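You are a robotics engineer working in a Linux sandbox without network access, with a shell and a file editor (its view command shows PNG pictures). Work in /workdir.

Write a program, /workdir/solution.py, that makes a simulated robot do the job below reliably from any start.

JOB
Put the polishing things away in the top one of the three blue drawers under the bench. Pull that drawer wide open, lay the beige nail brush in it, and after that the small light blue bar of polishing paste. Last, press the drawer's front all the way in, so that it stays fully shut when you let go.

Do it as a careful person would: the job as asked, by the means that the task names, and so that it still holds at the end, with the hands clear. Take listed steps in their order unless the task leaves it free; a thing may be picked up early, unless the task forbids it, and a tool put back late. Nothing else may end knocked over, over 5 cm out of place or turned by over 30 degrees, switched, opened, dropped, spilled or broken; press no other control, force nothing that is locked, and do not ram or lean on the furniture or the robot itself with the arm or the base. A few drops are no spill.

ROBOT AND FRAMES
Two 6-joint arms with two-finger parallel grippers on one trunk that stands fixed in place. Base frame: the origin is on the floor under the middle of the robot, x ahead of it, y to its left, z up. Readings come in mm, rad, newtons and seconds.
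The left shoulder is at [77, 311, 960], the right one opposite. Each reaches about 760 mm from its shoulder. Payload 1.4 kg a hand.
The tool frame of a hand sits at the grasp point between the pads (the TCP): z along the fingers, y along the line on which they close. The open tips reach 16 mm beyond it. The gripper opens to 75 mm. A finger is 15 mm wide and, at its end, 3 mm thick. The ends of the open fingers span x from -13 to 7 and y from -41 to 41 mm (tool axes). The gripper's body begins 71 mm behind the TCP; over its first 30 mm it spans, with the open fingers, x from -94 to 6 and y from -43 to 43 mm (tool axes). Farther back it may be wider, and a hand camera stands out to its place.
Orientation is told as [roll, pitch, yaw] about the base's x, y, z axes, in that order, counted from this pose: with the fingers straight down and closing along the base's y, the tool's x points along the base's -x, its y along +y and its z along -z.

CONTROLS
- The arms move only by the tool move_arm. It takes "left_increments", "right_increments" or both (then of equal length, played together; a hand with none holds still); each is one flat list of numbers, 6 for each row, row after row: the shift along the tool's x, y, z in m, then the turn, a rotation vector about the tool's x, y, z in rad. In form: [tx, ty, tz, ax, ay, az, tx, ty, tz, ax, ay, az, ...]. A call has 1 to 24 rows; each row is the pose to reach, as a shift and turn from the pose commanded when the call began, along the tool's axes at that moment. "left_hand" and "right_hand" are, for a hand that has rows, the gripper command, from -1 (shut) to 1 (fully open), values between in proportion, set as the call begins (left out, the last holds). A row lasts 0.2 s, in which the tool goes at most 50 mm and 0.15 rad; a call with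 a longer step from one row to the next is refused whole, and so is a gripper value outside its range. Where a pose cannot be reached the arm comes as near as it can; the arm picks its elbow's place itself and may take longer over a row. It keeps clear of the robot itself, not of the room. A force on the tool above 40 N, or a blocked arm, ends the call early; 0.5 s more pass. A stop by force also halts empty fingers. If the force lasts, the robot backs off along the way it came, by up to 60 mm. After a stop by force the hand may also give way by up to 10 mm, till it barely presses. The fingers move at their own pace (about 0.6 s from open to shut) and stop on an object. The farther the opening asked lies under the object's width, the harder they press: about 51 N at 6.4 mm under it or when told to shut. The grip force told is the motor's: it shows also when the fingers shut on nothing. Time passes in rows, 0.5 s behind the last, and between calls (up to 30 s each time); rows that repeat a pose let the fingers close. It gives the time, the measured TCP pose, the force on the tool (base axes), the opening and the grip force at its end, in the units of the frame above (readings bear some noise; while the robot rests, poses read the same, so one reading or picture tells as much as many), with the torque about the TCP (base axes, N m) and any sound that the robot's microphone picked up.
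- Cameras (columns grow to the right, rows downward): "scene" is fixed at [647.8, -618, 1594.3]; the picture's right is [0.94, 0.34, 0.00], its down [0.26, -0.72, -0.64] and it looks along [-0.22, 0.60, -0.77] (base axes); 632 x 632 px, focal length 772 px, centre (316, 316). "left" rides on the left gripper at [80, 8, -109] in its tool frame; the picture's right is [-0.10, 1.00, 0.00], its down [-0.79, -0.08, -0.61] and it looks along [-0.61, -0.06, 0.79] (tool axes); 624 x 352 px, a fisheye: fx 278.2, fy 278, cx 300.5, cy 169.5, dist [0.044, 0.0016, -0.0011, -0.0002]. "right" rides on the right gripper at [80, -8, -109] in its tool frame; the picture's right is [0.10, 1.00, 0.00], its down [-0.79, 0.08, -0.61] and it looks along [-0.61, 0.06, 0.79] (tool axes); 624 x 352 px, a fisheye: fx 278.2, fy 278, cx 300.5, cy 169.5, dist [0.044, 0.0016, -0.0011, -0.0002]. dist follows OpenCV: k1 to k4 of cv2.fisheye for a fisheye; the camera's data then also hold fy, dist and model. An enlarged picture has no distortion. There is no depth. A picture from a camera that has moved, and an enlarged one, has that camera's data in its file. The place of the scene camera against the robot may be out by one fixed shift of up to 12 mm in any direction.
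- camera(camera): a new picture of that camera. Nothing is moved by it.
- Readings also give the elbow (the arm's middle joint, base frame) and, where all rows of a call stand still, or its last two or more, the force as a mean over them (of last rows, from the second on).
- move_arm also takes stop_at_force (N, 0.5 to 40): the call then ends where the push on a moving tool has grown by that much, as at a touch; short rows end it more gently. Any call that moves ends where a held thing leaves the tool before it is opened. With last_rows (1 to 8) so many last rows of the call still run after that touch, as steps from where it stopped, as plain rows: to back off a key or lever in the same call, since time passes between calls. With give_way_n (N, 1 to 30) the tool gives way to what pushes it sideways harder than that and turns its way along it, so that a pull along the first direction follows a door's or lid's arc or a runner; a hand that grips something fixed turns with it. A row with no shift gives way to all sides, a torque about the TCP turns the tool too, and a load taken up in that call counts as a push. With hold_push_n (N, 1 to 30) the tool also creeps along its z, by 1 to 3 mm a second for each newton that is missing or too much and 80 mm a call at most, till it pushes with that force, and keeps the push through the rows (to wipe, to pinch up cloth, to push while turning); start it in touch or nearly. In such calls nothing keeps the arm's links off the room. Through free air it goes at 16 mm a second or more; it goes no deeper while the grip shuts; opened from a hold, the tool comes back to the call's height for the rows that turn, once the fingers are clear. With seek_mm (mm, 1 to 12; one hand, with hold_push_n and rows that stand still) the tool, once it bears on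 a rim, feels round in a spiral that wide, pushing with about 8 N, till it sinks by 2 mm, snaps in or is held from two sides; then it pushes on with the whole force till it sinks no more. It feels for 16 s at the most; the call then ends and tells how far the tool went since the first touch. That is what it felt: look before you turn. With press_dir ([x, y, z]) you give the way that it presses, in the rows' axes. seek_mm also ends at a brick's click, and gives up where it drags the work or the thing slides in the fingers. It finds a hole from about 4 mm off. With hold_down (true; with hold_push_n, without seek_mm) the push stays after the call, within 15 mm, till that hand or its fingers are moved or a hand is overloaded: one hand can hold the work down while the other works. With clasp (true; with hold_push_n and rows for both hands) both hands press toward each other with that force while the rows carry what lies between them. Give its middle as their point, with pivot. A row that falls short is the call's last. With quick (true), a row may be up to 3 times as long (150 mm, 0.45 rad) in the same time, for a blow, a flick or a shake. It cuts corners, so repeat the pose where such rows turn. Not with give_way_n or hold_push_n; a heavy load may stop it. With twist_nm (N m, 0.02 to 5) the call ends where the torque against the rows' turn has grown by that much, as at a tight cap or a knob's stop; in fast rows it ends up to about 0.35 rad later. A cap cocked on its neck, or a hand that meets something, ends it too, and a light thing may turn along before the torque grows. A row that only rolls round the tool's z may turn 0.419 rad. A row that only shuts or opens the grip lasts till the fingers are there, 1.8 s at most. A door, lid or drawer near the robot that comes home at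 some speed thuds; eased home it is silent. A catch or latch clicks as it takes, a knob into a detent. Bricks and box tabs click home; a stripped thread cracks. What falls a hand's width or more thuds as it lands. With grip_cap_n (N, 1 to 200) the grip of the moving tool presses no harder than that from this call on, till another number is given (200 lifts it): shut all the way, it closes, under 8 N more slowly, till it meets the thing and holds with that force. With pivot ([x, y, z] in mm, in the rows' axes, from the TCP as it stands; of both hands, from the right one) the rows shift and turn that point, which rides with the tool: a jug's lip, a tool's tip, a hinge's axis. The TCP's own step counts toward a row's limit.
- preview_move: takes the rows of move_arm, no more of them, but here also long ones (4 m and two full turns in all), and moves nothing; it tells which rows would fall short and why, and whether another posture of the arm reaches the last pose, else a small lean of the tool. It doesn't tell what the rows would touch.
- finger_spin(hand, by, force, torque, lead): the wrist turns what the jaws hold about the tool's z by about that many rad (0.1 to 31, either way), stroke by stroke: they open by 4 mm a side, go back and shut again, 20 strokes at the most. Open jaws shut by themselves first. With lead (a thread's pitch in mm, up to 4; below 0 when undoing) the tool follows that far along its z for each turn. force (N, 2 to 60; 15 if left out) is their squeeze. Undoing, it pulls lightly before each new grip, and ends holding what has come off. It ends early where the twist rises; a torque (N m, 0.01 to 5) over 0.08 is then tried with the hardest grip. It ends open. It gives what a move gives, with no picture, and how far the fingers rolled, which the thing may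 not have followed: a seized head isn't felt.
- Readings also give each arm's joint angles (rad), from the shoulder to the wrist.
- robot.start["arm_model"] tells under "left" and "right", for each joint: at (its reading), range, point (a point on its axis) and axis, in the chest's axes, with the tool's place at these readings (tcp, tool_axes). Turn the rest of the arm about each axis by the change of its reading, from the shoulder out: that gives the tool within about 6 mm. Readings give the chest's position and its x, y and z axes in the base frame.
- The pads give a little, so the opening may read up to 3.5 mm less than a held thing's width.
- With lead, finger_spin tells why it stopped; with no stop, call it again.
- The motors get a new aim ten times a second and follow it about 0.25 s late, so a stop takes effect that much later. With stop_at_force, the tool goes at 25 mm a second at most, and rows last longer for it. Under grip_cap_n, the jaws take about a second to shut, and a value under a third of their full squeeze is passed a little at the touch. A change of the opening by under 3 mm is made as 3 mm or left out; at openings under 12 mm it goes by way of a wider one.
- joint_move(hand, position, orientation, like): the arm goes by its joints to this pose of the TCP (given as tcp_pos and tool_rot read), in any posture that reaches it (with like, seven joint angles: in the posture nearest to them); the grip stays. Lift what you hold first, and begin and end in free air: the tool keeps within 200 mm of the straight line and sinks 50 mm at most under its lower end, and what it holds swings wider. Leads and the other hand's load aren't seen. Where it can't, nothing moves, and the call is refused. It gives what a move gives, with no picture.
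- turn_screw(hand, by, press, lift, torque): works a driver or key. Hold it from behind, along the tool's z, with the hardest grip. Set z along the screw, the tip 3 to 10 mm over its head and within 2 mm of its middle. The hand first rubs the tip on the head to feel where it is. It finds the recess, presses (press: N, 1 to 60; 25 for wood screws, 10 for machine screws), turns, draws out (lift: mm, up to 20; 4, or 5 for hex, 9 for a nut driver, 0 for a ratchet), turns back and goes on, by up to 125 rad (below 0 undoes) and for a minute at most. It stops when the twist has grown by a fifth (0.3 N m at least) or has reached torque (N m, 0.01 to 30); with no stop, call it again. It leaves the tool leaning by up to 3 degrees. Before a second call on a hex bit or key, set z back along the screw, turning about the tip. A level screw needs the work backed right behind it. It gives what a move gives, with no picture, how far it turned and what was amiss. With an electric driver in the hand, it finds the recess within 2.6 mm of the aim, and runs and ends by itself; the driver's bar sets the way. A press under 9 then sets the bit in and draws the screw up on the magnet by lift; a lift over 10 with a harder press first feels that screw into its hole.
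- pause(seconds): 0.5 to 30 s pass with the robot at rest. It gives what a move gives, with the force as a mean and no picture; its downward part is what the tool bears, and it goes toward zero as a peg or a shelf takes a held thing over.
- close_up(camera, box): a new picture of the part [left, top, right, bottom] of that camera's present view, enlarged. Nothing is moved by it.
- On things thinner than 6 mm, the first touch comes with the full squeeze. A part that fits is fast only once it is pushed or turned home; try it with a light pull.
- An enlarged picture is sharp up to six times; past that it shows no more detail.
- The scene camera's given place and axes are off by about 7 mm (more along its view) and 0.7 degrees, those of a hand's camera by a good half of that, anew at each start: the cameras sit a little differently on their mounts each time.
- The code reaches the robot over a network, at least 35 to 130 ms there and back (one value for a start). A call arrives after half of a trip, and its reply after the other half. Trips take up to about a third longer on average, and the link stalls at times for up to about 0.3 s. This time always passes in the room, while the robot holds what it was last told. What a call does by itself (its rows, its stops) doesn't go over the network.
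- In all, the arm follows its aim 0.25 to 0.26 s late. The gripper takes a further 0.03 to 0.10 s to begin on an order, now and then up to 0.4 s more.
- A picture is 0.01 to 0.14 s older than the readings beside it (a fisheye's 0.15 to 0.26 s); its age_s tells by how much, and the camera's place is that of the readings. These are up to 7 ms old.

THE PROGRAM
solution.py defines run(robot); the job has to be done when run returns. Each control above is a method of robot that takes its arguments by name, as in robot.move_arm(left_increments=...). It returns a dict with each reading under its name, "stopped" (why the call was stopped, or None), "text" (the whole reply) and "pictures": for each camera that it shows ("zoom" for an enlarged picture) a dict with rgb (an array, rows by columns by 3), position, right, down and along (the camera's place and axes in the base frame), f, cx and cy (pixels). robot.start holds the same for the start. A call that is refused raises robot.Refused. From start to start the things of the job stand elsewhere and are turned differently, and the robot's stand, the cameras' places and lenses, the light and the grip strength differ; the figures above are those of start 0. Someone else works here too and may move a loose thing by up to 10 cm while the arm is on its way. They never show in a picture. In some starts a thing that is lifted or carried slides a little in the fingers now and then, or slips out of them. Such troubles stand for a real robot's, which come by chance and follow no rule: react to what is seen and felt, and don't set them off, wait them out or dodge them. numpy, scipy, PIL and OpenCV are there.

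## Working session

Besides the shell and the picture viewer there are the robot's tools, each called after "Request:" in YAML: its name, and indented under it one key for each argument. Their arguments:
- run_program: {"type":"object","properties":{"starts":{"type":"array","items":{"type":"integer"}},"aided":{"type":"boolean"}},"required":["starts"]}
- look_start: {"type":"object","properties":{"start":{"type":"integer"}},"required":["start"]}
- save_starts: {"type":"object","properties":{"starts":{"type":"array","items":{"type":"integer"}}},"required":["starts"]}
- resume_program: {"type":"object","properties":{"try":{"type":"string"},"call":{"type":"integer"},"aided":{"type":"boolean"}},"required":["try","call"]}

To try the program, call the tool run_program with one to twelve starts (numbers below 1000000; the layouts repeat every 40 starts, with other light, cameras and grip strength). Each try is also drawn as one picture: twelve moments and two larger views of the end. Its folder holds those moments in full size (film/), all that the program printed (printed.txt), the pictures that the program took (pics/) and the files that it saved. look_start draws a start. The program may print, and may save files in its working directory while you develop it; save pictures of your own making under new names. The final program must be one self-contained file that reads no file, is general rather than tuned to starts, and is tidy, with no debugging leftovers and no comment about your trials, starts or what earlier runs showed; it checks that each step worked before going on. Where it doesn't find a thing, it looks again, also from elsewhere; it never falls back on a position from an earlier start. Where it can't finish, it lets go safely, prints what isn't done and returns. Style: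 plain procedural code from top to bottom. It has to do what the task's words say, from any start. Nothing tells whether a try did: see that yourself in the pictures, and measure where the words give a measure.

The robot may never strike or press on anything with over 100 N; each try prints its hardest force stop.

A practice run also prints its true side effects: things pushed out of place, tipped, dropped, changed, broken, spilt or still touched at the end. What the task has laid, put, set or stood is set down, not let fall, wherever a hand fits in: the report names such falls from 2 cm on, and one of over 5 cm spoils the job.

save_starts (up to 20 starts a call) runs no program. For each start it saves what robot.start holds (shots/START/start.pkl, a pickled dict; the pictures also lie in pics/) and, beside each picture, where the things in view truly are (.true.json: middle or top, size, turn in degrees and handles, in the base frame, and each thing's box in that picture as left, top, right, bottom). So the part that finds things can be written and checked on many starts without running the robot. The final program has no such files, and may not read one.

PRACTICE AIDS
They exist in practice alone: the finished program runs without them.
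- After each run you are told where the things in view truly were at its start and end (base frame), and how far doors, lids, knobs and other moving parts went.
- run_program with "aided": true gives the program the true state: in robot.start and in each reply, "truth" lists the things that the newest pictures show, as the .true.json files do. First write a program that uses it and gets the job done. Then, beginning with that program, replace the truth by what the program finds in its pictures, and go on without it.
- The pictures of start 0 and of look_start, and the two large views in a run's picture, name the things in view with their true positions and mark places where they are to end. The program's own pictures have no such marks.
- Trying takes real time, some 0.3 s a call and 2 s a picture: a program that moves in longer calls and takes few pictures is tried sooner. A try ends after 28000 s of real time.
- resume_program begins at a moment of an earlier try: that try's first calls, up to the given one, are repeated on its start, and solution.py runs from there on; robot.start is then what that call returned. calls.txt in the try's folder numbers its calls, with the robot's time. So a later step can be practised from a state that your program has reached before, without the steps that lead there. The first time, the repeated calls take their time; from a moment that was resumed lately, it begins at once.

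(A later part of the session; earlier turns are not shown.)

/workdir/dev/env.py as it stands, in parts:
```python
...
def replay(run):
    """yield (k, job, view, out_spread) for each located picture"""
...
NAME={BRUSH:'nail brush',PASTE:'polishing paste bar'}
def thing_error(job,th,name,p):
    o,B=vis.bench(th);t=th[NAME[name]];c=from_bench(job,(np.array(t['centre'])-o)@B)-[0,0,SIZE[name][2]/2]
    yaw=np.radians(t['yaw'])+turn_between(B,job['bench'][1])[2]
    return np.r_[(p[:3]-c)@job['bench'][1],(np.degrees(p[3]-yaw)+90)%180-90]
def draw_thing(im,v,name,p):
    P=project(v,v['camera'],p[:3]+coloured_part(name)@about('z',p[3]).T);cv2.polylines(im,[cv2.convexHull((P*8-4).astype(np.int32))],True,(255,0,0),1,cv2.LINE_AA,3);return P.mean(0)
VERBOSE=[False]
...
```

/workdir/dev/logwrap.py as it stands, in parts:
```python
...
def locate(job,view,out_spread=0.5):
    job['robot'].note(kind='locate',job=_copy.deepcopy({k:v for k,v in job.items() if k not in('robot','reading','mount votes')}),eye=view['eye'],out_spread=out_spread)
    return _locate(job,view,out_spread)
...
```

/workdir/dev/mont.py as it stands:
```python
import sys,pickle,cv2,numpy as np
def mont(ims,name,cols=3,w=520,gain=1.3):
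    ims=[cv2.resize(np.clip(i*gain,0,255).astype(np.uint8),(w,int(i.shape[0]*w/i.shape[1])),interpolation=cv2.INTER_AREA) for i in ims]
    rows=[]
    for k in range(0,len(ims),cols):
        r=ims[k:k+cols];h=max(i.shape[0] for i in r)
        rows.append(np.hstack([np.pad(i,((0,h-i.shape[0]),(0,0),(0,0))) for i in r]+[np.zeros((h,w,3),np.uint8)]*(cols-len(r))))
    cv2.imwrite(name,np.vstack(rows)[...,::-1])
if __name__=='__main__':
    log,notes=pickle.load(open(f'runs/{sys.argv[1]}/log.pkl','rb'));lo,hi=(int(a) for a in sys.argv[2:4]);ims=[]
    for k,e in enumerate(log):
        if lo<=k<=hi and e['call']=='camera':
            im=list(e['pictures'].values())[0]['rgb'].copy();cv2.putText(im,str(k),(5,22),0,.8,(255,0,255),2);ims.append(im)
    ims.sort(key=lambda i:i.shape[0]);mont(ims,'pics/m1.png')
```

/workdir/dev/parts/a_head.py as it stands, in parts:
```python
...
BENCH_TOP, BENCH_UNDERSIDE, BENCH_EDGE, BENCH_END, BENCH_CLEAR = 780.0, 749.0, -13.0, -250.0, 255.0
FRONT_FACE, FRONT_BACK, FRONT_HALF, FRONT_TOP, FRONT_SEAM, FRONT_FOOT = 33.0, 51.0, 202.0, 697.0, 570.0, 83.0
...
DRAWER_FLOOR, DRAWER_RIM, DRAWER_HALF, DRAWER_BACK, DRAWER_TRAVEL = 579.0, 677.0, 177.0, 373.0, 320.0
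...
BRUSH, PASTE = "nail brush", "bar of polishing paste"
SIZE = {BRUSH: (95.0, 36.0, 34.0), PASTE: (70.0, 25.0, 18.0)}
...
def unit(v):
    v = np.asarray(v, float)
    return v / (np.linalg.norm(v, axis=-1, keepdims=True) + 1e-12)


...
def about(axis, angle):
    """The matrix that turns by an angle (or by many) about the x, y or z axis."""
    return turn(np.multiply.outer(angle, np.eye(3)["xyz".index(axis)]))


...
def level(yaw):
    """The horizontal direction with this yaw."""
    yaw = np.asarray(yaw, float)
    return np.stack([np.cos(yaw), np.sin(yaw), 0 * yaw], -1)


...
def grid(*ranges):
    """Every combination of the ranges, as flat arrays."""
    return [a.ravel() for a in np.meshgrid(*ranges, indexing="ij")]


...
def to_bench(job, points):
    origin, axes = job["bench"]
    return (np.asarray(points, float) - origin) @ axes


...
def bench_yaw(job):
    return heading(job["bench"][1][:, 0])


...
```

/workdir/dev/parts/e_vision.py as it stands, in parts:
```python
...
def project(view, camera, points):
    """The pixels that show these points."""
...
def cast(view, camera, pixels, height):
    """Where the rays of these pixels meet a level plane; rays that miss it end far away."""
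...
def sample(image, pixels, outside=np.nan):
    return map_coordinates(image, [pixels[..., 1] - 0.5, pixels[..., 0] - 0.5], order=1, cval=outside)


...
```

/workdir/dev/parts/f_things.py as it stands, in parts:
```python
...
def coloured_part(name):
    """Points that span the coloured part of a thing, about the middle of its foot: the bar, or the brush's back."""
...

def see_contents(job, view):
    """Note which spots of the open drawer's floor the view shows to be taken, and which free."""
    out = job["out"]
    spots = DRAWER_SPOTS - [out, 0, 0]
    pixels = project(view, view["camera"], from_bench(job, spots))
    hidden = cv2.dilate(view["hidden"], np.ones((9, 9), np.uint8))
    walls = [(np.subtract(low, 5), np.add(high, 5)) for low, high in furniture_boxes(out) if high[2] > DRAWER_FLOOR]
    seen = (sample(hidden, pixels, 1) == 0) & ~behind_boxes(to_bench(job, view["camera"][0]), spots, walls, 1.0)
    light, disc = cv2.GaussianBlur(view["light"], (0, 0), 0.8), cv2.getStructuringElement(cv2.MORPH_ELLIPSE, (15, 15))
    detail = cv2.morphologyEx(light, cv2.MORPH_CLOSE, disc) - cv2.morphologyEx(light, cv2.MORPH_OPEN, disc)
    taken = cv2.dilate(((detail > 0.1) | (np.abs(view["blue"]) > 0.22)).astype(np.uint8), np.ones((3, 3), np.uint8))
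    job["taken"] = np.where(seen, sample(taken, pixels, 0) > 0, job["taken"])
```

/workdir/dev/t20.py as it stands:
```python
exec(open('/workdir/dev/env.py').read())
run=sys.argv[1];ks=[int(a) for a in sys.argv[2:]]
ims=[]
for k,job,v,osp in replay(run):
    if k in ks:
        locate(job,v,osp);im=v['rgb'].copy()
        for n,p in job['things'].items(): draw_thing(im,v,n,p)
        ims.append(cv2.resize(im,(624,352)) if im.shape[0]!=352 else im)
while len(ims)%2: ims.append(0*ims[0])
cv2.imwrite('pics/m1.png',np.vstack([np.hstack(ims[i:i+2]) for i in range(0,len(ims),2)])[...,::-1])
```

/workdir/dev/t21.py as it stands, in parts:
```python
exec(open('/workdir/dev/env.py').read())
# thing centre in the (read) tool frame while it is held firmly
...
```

```bash
cd /workdir; for r in 011_start6 012_start44 012_start46 011_start4; do echo == $r; grep -E "plan |places|gripped|lifted|over|touch|laid" runs/$r/debug.txt | cut -c1-160; done
```

```text
== 011_start6
 38 plan left cost 7.8 lean 44 skew 0 along 0 slack 14 at [150. 175. 780.] -43 true [145.7 181.  797. ] rel [ 50.    4.6 -79.5] yaw-tool -0 tilt 0 z [780.0, 814
 38 places [  9.4   5.5 -33.  120.    0.   46. ] [  9.8   5.9 -45.   24.  -45.   46. ]
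 42 plan left cost 7.8 lean 44 skew 0 along 0 slack 13 at [226. 129. 784.] -42 true [221.3 135.1 797. ] rel [132.8  25.8 -67. ] yaw-tool 1 tilt 0 z [780.0, 814.
 42 places [  9.9   5.5 -33.  120.    0.   46. ] [ 10.3   5.9 -45.   24.  -45.   46. ]
 51 gripped 35.5 19.9 true [222.  134.4 797. ] rel [-6.7 -0.6 -4.9] yaw-tool 0 tilt 0 z [780.0, 814.0]
 52 lifted 35.5 true [217.8 140.  833. ] rel [-9.7  2.1 -6.8] yaw-tool 0 tilt 2 z [814.0, 852.0]
 56 over 35.5 true [-37.5 120.9 609. ] rel [-3.   1.2 -3.5] yaw-tool -0 tilt 2 z [591.0, 628.0]
 58 touch 35.9 7.0 true [-36.8 120.2 600. ] rel [-2.6  1.7 -3. ] yaw-tool -0 tilt 2 z [581.0, 619.0]
 60 laid 35.9 [ 0.  -1.5 -0.9] [0.0, -2.7, -0.2] true [-35.4 120.2 597. ] rel [-2.4  1.7 -2.9] yaw-tool -0 tilt 2 z [579.0, 616.0]
 68 plan right cost 4.5 lean 68 skew 8 along -22 slack 18 at [122.  88. 783.] -14 true [116.   89.1 789. ] rel [ 63.3   2.8 -67. ] yaw-tool -10 tilt 0 z [780.0,
 68 places [  1.2   1.2 -69.  -72.  -30.   40. ] [  1.2   1.2 -45.  -72.  -15.   46. ]
 79 gripped 24.6 20.2 true [116.7  92.6 789. ] rel [13.4  1.7 -7.9] yaw-tool 0 tilt 0 z [780.0, 799.0]
 80 lifted 24.6 true [110.3  93.3 816. ] rel [12.8  3.  -9.7] yaw-tool 0 tilt 3 z [805.0, 827.0]
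 84 over 24.6 true [-70.7 -72.1 616. ] rel [  9.5  -0.1 -13.3] yaw-tool -0 tilt 28 z [591.0, 641.0]
 86 touch 24.9 6.8 true [-67.9 -72.1 604. ] rel [ 10.3   0.4 -13.5] yaw-tool -0 tilt 29 z [579.0, 629.0]
 91 laid 24.8 [ 7.2 -3.5  4.3] [-3.6, -0.7, 6.9] true [-70. -70. 589.] rel [12.5  0.7 -7.5] yaw-tool -1 tilt 0 z [580.0, 598.0]
== 012_start44
 39 plan right cost 0.1 lean 52 skew 0 along 0 slack 14 at [ 32.  43. 781.] -37 true [ 28.3  45.3 797. ] rel [ 60.9 -12.6 -69.3] yaw-tool -1 tilt 0 z [780.0, 81
 39 places [  3.4   0.2 -68.  -48.   15.   46. ] [  3.9   0.8 -56.  -72.    0.   46. ]
 51 gripped 35.6 16.1 true [ 28.3  45.3 797. ] rel [-2.7  1.5 -0.7] yaw-tool -1 tilt 0 z [780.0, 814.0]
 52 lifted 35.6 true [ 24.   46.7 829. ] rel [-2.1  1.5 -1.9] yaw-tool -1 tilt 2 z [810.0, 848.0]
 56 over 35.6 true [-67.9 -45.3 614. ] rel [-0.8  2.1 -0.1] yaw-tool -1 tilt 6 z [592.0, 636.0]
 58 touch 35.8 6.4 true [-67.9 -43.8 605. ] rel [-1.6  4.5 -0.2] yaw-tool -1 tilt 6 z [583.0, 627.0]
 60 laid 35.9 [ 0.4 -0.1 -0.5] [-10.7, -2.8, 6.6] true [-68.6 -43.1 599. ] rel [ 0.   5.1 -0.5] yaw-tool -0 tilt 4 z [579.0, 620.0]
 66 plan right cost 2.5 lean 60 skew -24 along -11 slack 13 at [104. 217. 783.] 39 true [101.8 213.5 789. ] rel [ 56.1  -4.4 -70.6] yaw-tool 23 tilt 0 z [780.0,
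 66 places [   0.6    0.6 -200.   -60.  -105.    40. ] [   0.7    0.7 -164.   -60.   -75.    40. ]
 78 gripped 24.8 16.4 true [102.5 215.7 789. ] rel [ 3.8 13.3 -9.6] yaw-tool -1 tilt 0 z [780.0, 798.0]
 79 lifted 24.6 true [ 92.6 215.7 812. ] rel [  1.8  16.  -12.4] yaw-tool -0 tilt 4 z [801.0, 823.0]
 83 over 24.6 true [-198.   -56.6  612. ] rel [ 1.6  2.5 -5.6] yaw-tool -1 tilt 20 z [591.0, 632.0]
 85 touch 24.9 6.8 true [-193.7  -59.4  602. ] rel [ 1.2  2.4 -6.2] yaw-tool -0 tilt 20 z [582.0, 623.0]
 90 laid 24.9 [ 2.1 -2.8  1.5] [2.5, 2.5, 7.4] true [-193.   -55.9  589. ] rel [ 3.3  2.6 -4.7] yaw-tool -1 tilt 1 z [579.0, 599.0]
== 012_start46
 35 plan left cost 6.9 lean 44 skew 0 along 0 slack 14 at [149. 178. 778.] -42 true [145.7 179.6 797. ] rel [ 51.5   8.9 -76.7] yaw-tool 1 tilt 0 z [780.0, 814.
 35 places [ 10.    6.1 -38.  120.    0.   46. ] [ 10.2   6.2 -38.   96.  -15.   46. ]
 44 gripped 35.6 19.2 true [146.4 181.7 797. ] rel [-3.4 -1.  -2.9] yaw-tool -0 tilt 0 z [780.0, 814.0]
 45 lifted 35.6 true [144.2 183.8 832. ] rel [-3.  -0.7 -4.8] yaw-tool -0 tilt 2 z [813.0, 851.0]
 49 over 35.6 true [-43.8 120.2 610. ] rel [-3.4  0.3 -3.5] yaw-tool -0 tilt 1 z [591.0, 628.0]
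 51 touch 35.8 6.6 true [-40.3 120.9 599. ] rel [-3.   0.8 -3.2] yaw-tool 0 tilt 1 z [580.0, 617.0]
 52 laid 35.8 [ 0.  -0.4  0.5] [-9.0, 9.0, 6.0] true [-40.3 119.5 598. ] rel [-2.3 -0.1 -3.4] yaw-tool 0 tilt 1 z [580.0, 616.0]
 61 plan right cost 5.1 lean 68 skew 8 along -28 slack 18 at [122.  88. 784.] -15 true [116.   89.1 789. ] rel [ 71.2  -4.4 -65.1] yaw-tool -8 tilt 0 z [780.0, 
 61 places [  1.2   1.2 -74.  -72.  -30.   40. ] [  1.2   1.2 -50.  -48.  -45.   46. ]
 70 gripped 24.6 20.2 true [118.1  94.  789. ] rel [22.3 -0.7 -9.2] yaw-tool 1 tilt 1 z [780.0, 799.0]
 71 lifted 24.6 true [110.3  96.2 811. ] rel [ 22.    2.6 -11.8] yaw-tool 1 tilt 3 z [800.0, 822.0]
 75 over 24.6 true [-70.7 -69.3 611. ] rel [ 16.9   3.4 -19.6] yaw-tool 0 tilt 36 z [583.0, 639.0]
 77 touch 24.9 6.0 true [-69.3 -69.3 607. ] rel [ 17.1   3.7 -18.8] yaw-tool 0 tilt 35 z [579.0, 634.0]
 82 laid 24.9 [ 7.5 -4.1  5.1] [-2.2, -1.2, 8.0] true [-69.3 -69.3 588. ] rel [22.2  4.4 -9.3] yaw-tool -0 tilt 0 z [579.0, 597.0]
== 011_start4
 37 plan right cost 0.2 lean 52 skew 0 along 0 slack 13 at [ 34.  43. 781.] -36 true [ 28.3  45.3 797. ] rel [ 61.1 -10.9 -69.2] yaw-tool -1 tilt 0 z [780.0, 81
 37 places [  4.    0.2 -59.  -48.    0.   46. ] [  4.6   0.8 -83.  -60.   15.   40. ]
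 45 gripped 35.6 16.6 true [ 26.9  43.8 797. ] rel [-5.1  4.8 -2.2] yaw-tool -2 tilt 0 z [780.0, 814.0]
 46 lifted 35.6 true [ 21.9  44.5 827. ] rel [-3.1  3.  -4.4] yaw-tool -1 tilt 1 z [809.0, 844.0]
 49 over 35.6 true [-59.4 -46.7 612. ] rel [-1.3  0.8 -2.7] yaw-tool -1 tilt 0 z [594.0, 629.0]
 51 touch 35.6 6.7 true [-56.6 -46.7 602. ] rel [-1.   1.1 -2.7] yaw-tool -1 tilt 0 z [584.0, 619.0]
 53 laid 35.6 [ 0.8  1.1 -1.4] [-4.5, -2.2, 4.9] true [-59.4 -45.3 596. ] rel [-1.3  1.7 -2.5] yaw-tool -1 tilt 0 z [579.0, 614.0]
 60 plan right cost 4.4 lean 60 skew -32 along -17 slack 10 at [113. 211. 784.] 41 true [101.8 213.5 789. ] rel [ 53.3  -8.8 -57.7] yaw-tool 30 tilt 0 z [780.0,
 60 places [   0.6    0.6 -167.   -60.   -75.    40. ] [   0.8    0.8 -191.   -48.  -105.    34. ]
 71 gripped 24.8 16.7 true [108.2 205.8 789. ] rel [ 8.3  9.6 -9.8] yaw-tool -0 tilt 0 z [780.0, 798.0]
 72 lifted 24.8 true [ 97.6 205.1 810. ] rel [  6.8  10.3 -14.5] yaw-tool -0 tilt 4 z [799.0, 822.0]
 76 over 24.8 true [-163.3  -54.4  611. ] rel [ 6.2  4.8 -8.5] yaw-tool 0 tilt 21 z [590.0, 632.0]
 78 touch 24.8 6.4 true [-163.3  -54.4  599. ] rel [  4.8   4.9 -10.9] yaw-tool 0 tilt 19 z [579.0, 619.0]
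 83 laid 24.8 [ 5.5 -3.9  2.7] [1.0, -1.6, 6.7] true [-160.5  -57.3  588. ] rel [10.6  2.6 -6.9] yaw-tool -0 tilt 0 z [579.0, 597.0]
```

```bash
cd /workdir; python3 dev/t20.py 012_start50 80 83 86 90 102 112; cat runs/0{08,09,10,11,12}_start*/debug.txt | grep " find " | python3 -c "
import sys,re,collections
H=collections.defaultdict(list)
for l in sys.stdin:
    m=re.match(r'\s*\d+ find (\w+) (\w+)\s+([\d.]+) \[\s*([\d.]+)\s*([\d.]*)',l)
    if m: H[(m[1]=='scene',m[2],m[3])].append(float(m[4])); H[(m[1]=='scene',m[2],m[3],'second')].append(float(m[5] or 0))
import numpy as np
for k in sorted(H): print(k,np.histogram(H[k],[0,50,55,60,65,70,75,80,85,90,95,101])[0])
"
```

```text
(False, 'bar', '579.0') [0 1 0 1 0 0 1 1 0 0 2]
(False, 'bar', '579.0', 'second') [5 1 0 0 0 0 0 0 0 0 0]
(False, 'bar', '780.0') [  4   2   0   0   7   5   3   0   3   9 120]
(False, 'bar', '780.0', 'second') [86 36 20  4  3  0  3  0  0  1  0]
(False, 'nail', '579.0') [10  0  0  0  1  0  1  0  0  0  3]
(False, 'nail', '579.0', 'second') [15  0  0  0  0  0  0  0  0  0  0]
(False, 'nail', '780.0') [14 19 30  1  6  4  0  0  4  4 44]
(False, 'nail', '780.0', 'second') [49 25 16  9 11  8  6  2  0  0  0]
(True, 'bar', '579.0') [24  2  1  0  1  0  0  0  0  0  1]
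(True, 'bar', '579.0', 'second') [27  2  0  0  0  0  0  0  0  0  0]
(True, 'bar', '780.0') [ 0  0  0  0  0  0  1  0  0  0 47]
(True, 'bar', '780.0', 'second') [13 20  3  1  1  3  0  1  1  1  4]
(True, 'nail', '579.0') [35  0  0  0  0  0  0  0  0  0  0]
(True, 'nail', '579.0', 'second') [35  0  0  0  0  0  0  0  0  0  0]
(True, 'nail', '780.0') [ 0  0 10  0  0  0  1  1  0  4 27]
(True, 'nail', '780.0', 'second') [17 18  7  1  0  0  0  0  0  0  0]
```

View /workdir/pics/m1.png

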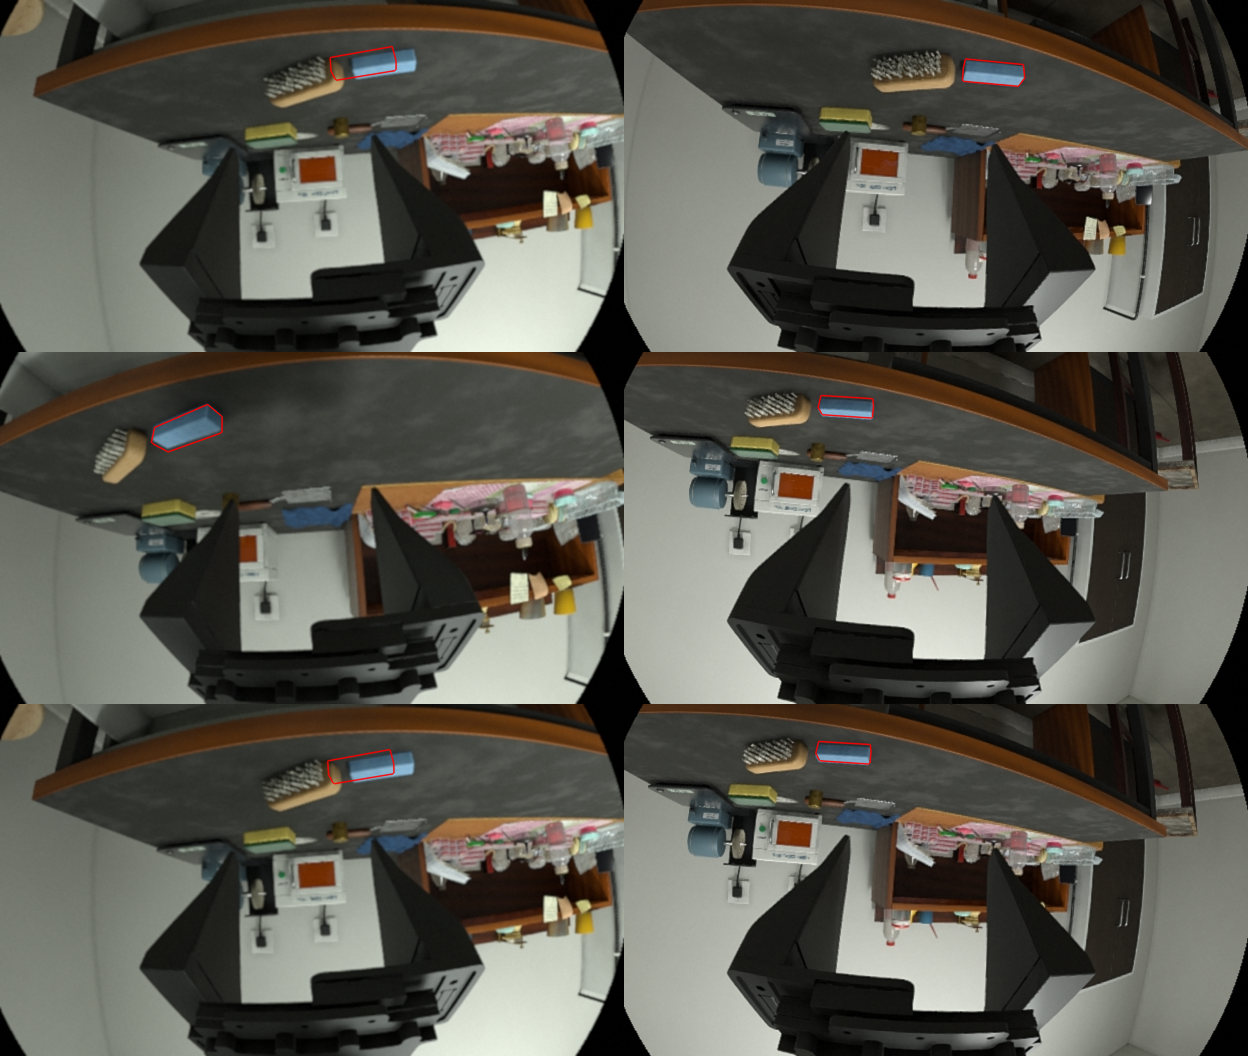

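```bash
cd /workdir; python3 - <<'E'
p='dev/parts/f_things.py';s=open(p).read()
i=s.index('SHAPE = ');j=s.index('def see_contents')
s=s[:i]+'''# The outlines to look for: as a thing stands (of the brush, its beige back only), and once it has tumbled.
# Each is a length, a width, a foot's and a top's height, the radius of the corners and that of the edges.
OUTLINES = {BRUSH: ((95.0, 36.0, 14.0, 34.0, 10.5, 2.5), (94.0, 34.0, 0.0, 34.0, 10.5, 5.0)),
            PASTE: ((70.0, 25.0, 0.0, 18.0, 2.0, 1.5), (70.0, 18.0, 0.0, 25.0, 2.0, 1.5))}
BLEED = 0.7


def outline_points(length, width, foot, top, radius, rounding):
    """Points that span an outline, about the middle of the thing's foot."""
    corner = level(np.radians([0, 45, 90]))
    rings = [[length / 2 - radius, width / 2 - radius, z] + (radius - inset) * corner
             for z, inset in ((foot, rounding / 2), (top - rounding, 0.0), (top, rounding))]
    return np.vstack([np.vstack(rings) * [a, b, 1] for a in (-1, 1) for b in (-1, 1)])


def fine_detail(view, size):
    """For each pixel, the contrast of what is finer there than so many pixels."""
    light, disc = cv2.GaussianBlur(view["light"], (0, 0), 0.8), cv2.getStructuringElement(cv2.MORPH_ELLIPSE, (size, size))
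    return cv2.morphologyEx(light, cv2.MORPH_CLOSE, disc) - cv2.morphologyEx(light, cv2.MORPH_OPEN, disc)


def above(image, value, softness=0.08):
    return np.clip((image - value) / softness + 0.5, 0, 1)


def colour_fit(view, name):
    """For each pixel, from 0 to 1, how well its colour fits the thing."""
    tint = view["blue"] * (-1 if name == BRUSH else 1)
    return (above(tint, 0.19) * above(-tint, -0.66) * above(-np.abs(view["green"] - 0.04), -0.11, 0.04)
            * above(view["light"], np.median(view["light"]) - 1.1, 0.3))


def appearances(view, name, floor):
    """The ways in which a thing may show: an outline, and how well each pixel fits its inside.

    On the dark bench, a thing's top may glare. A tumbled brush shows its bristles.
    """
    brightest = view["rgb"].max(2).astype(np.float32)
    glare = above(brightest, 0.93 * np.percentile(brightest, 99.8), 12) * above(view["blue"] * (-1 if name == BRUSH else 1), -0.06)
    like = np.maximum(colour_fit(view, name), glare * (floor == BENCH_TOP))
    bristles = above(fine_detail(view, 7 if view["eye"] == "scene" else 13), BRISTLY, 0.15) * above(-view["blue"], -0.15) * (name == BRUSH)
    standing, tumbled = (outline_points(*outline) for outline in OUTLINES[name])
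    return (standing, like), (tumbled, np.maximum(like, bristles))


BRISTLY = 0.25


def outline_match(view, appearance, guesses, margin):
    """How well each guess (x, y, z, yaw) has fitting pixels just inside its outline and not just outside."""
    points, like = appearance
    pixels = project(view, view["camera"], guesses[:, None, :3] + points @ np.swapaxes(about("z", guesses[:, 3]), 1, 2))
    outward = level(np.linspace(0, 2 * np.pi, 20, endpoint=False))[:, :2]
    corners = np.take_along_axis(pixels, np.argmax(pixels @ outward.T, 1)[..., None], 1)
    sides = np.roll(corners, -1, 1) - corners
    edge = corners + np.array([0.17, 0.5, 0.83])[:, None, None, None] * sides
    weight = np.linalg.norm(sides, axis=-1)
    across = unit(sides[..., ::-1] * [1, -1])
    edge = edge + BLEED * across
    across = across * (1.0 + margin * weight.sum(1) / 300)[:, None, None]
    seen = sample(view["hidden"], edge, 1) == 0
    core = (edge + corners.mean(1, keepdims=True)) / 2
    inside = 0.7 * sample(like, edge - across, 0) + 0.3 * sample(like, core, 0)
    match = (weight * seen * (inside - sample(like, edge + across, 0))).sum((0, 2))
    return match / ((weight * np.where(seen, 1, 0.4)).sum((0, 2)) + 1e-9)


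def fit_thing(view, appearance, guess):
    """Refine a guess at a thing's place. Gives how well its outline then matches, and the place."""
    chance = np.random.default_rng(0)
    sight, best = unit(guess[:3] - view["camera"][0]), guess
    for size in (6.0, 4.0, 3.0, 2.0, 1.3, 0.8, 0.5):
        steps = chance.normal(0, size, (250, 5))
        tries = best + np.c_[steps[:, :3] * [0.6, 0.6, 0.3] + steps[:, 4:] * sight, 0.025 * steps[:, 3]]
        scores = outline_match(view, appearance, tries, size) - 0.0015 * (tries[:, 2] - guess[2]) ** 2
        best = tries[np.argsort(scores)[-12:]].mean(0)
    return outline_match(view, appearance, best[None], 2.0)[0], best


def best_fit(view, name, floor, fit):
    """The better of what fit gives for a standing thing and, unless that is very good, for a tumbled one."""
    standing, tumbled = appearances(view, name, floor)
    score, place = fit(standing)
    if score < 0.88:
        other_score, other_place = fit(tumbled)
        DEBUG("tumbled?", np.array([100 * score, 100 * other_score]))
        if other_score - 0.08 > score:
            return other_score - 0.08, other_place
    return score, place


def find_thing(job, view, name, floor):
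    """How well and where the view shows a thing lying on the bench's top or the drawer's floor: (x, y, z, yaw)."""
    if floor == BENCH_TOP:
        low, high = (BENCH_EDGE - 10, BENCH_END), (BENCH_CLEAR - 10, 650)
    else:
        low, high = (FRONT_BACK - job["out"], -DRAWER_HALF), (DRAWER_BACK - job["out"], DRAWER_HALF)
    near_colour = cv2.dilate(cv2.erode(colour_fit(view, name), np.ones((2, 2), np.uint8)), np.ones((15, 15), np.uint8)) > 0.5

    def fit(appearance):
        solid = cv2.erode(appearance[1], np.ones((5, 5), np.uint8)) > 0.5
        pixels = np.argwhere(solid & near_colour & (view["hidden"] == 0))[:, ::-1] + 0.5
        places = cast(view, view["camera"], pixels, floor + SIZE[name][2] - 9)
        flat, steep = to_bench(job, places)[:, :2], unit(view["camera"][0] - places)[:, 2] > 0.2
        places = np.unique(np.round(places[((flat > low) & (flat < high)).all(1) & steep, :2] / 7), axis=0) * 7
        if not len(places):
            return 0.0, None
        which, yaws = grid(np.random.default_rng(0).permutation(len(places))[:900], np.radians(np.arange(0, 180, 20)))
        guesses = np.c_[places[which], 0 * yaws + floor, yaws]
        rough, found = outline_match(view, appearance, guesses, 6.0), []
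        for _ in range(3):
            guess = guesses[np.argmax(rough)]
            rough[np.linalg.norm(guesses[:, :2] - guess[:2], axis=1) < 40] = -1
            found.append(fit_thing(view, appearance, guess))
        return max(found, key=lambda pair: pair[0])

    score, place = best_fit(view, name, floor, fit)
    DEBUG("find", view["eye"], name[:4], floor, round(100 * score), *([] if place is None else [to_bench(job, place[:3]), np.degrees([place[3] - bench_yaw(job)])]))
    return score, place


'''+s[j:]
s=s.replace('''    light, disc = cv2.GaussianBlur(view["light"], (0, 0), 0.8), cv2.getStructuringElement(cv2.MORPH_ELLIPSE, (15, 15))
    detail = cv2.morphologyEx(light, cv2.MORPH_CLOSE, disc) - cv2.morphologyEx(light, cv2.MORPH_OPEN, disc)
    taken = cv2.dilate(((detail > 0.1) | (np.abs(view["blue"]) > 0.22)).astype(np.uint8), np.ones((3, 3), np.uint8))
''','''    taken = (fine_detail(view, 15) > 0.1) | (np.abs(view["blue"]) > 0.22)
    taken = cv2.dilate(taken.astype(np.uint8), np.ones((3, 3), np.uint8))
''')
open(p,'w').write(s)
p='dev/env.py';s=open(p).read()
s=s.replace("coloured_part(name)@","outline_points(*OUTLINES[name][lie])@").replace("def draw_thing(im,v,name,p):","def draw_thing(im,v,name,p,lie=0):")
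open(p,'w').write(s)
E
cat > dev/t22.py <<'E'
exec(open('/workdir/dev/env.py').read())
# finder vs truth on logged views: t22.py run lo hi [name]
run,lo,hi=sys.argv[1],int(sys.argv[2]),int(sys.argv[3]);name=PASTE if len(sys.argv)>4 else BRUSH
last=[None]
def DEBUG(*a):
    if a[0]=='tumbled?': last[0]=a[1]
ims=[];T=None
for k,job,v,osp in replay(run):
    if k>hi: break
    if k<lo: continue
    locate(job,v,osp);th=dict({t['name']:t for t in v['log'][0]['truth']});T=v['truth'].get(NAME[name]);
    if T is None: continue
    th[NAME[name]]=T;floor=BENCH_TOP if T['centre'][2]>700 else DRAWER_FLOOR
    last[0]=None;t0=time.time();sc,p=find_thing(job,v,name,floor)
    if p is None: print(k,v['eye'],'none');continue
    print(k,v['eye'],'tilt',T['tilt'],'score %.0f'%(100*sc),last[0],thing_error(job,th,name,p),'dist %.0f'%np.linalg.norm(p[:3]-v['camera'][0]),'%.1fs'%(time.time()-t0))
    im=v['rgb'].copy();c=draw_thing(im,v,name,p,1);L=np.repeat((255*appearances(v,name,floor)[1][1]).astype(np.uint8)[...,None],3,2)
    r=40 if v['eye']=='scene' else 70
    cut=lambda a:cv2.resize(cv2.getRectSubPix(a,(2*r,2*r),(float(c[0]),float(c[1]))),(200,200))
    ims.append(np.hstack([cut(im),cut(L)]))
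ims=ims[:15]
while len(ims)%3: ims.append(0*ims[0])
cv2.imwrite('pics/m1.png',np.vstack([np.hstack(ims[i:i+3]) for i in range(0,len(ims),3)])[...,::-1])
E
python3 dev/t22.py 012_start50 77 125
```

```text
78 scene tilt 90 score 56 [56.2 59.6] [  0.3 -19.   -1.4   1.8] dist 1015 0.2s
80 left tilt 90 score 65 [59.2 73. ] [ 0.9  2.   1.1 -0.8] dist 328 0.2s
83 right tilt 90 score 75 [57.9 83.4] [ 2.5  0.4  1.9 -2.1] dist 328 0.2s
86 left tilt 90 score 56 [56.4 63.8] [-10.3  13.3   1.8   3.2] dist 326 0.2s
90 right tilt 90 score 73 [73.3 79.2] [184.7 364.3   1.1 -17.3] dist 641 0.2s
94 left none
96 left tilt 90 score 46 [46.5 22.4] [205.1 326.4  -0.2 -30. ] dist 426 0.2s
98 left tilt 90 score 55 [55.4 51.8] [205.6 347.4  -0.6 -34.1] dist 442 0.2s
100 scene tilt 90 score 57 [56.7 61.7] [  0.4 -19.   -1.3   1.7] dist 1016 0.2s
102 left tilt 90 score 64 [58.5 72. ] [-0.6  2.3  1.2 -0.1] dist 326 0.2s
105 right tilt 90 score 73 [57.1 81.1] [ 0.7 -0.3  3.  -0.6] dist 328 0.2s
108 left tilt 90 score 61 [57.4 69.1] [ 6.8 -0.6 -2.3 -0.8] dist 350 0.2s
112 right tilt 90 score 82 [68.4 90.2] [ 2.7  0.1  1.1 -1.6] dist 410 0.2s
116 left tilt 90 score 50 [50.  28.3] [205.5 397.2   2.7 -25.3] dist 422 0.2s
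118 left tilt 90 score 50 [50.5 23.1] [206.1 340.7  -0.6 -32.5] dist 431 0.2s
120 left tilt 90 score 55 [54.8 57.8] [202.7 345.5  -0.5 -32.9] dist 440 0.2s
122 scene tilt 90 score 56 [56.1 61.7] [  0.1 -19.1  -0.9   1.1] dist 1015 0.2s
124 left tilt 90 score 69 [58.1 76.7] [-1.   2.2  1.9 -0.8] dist 328 0.2s
```

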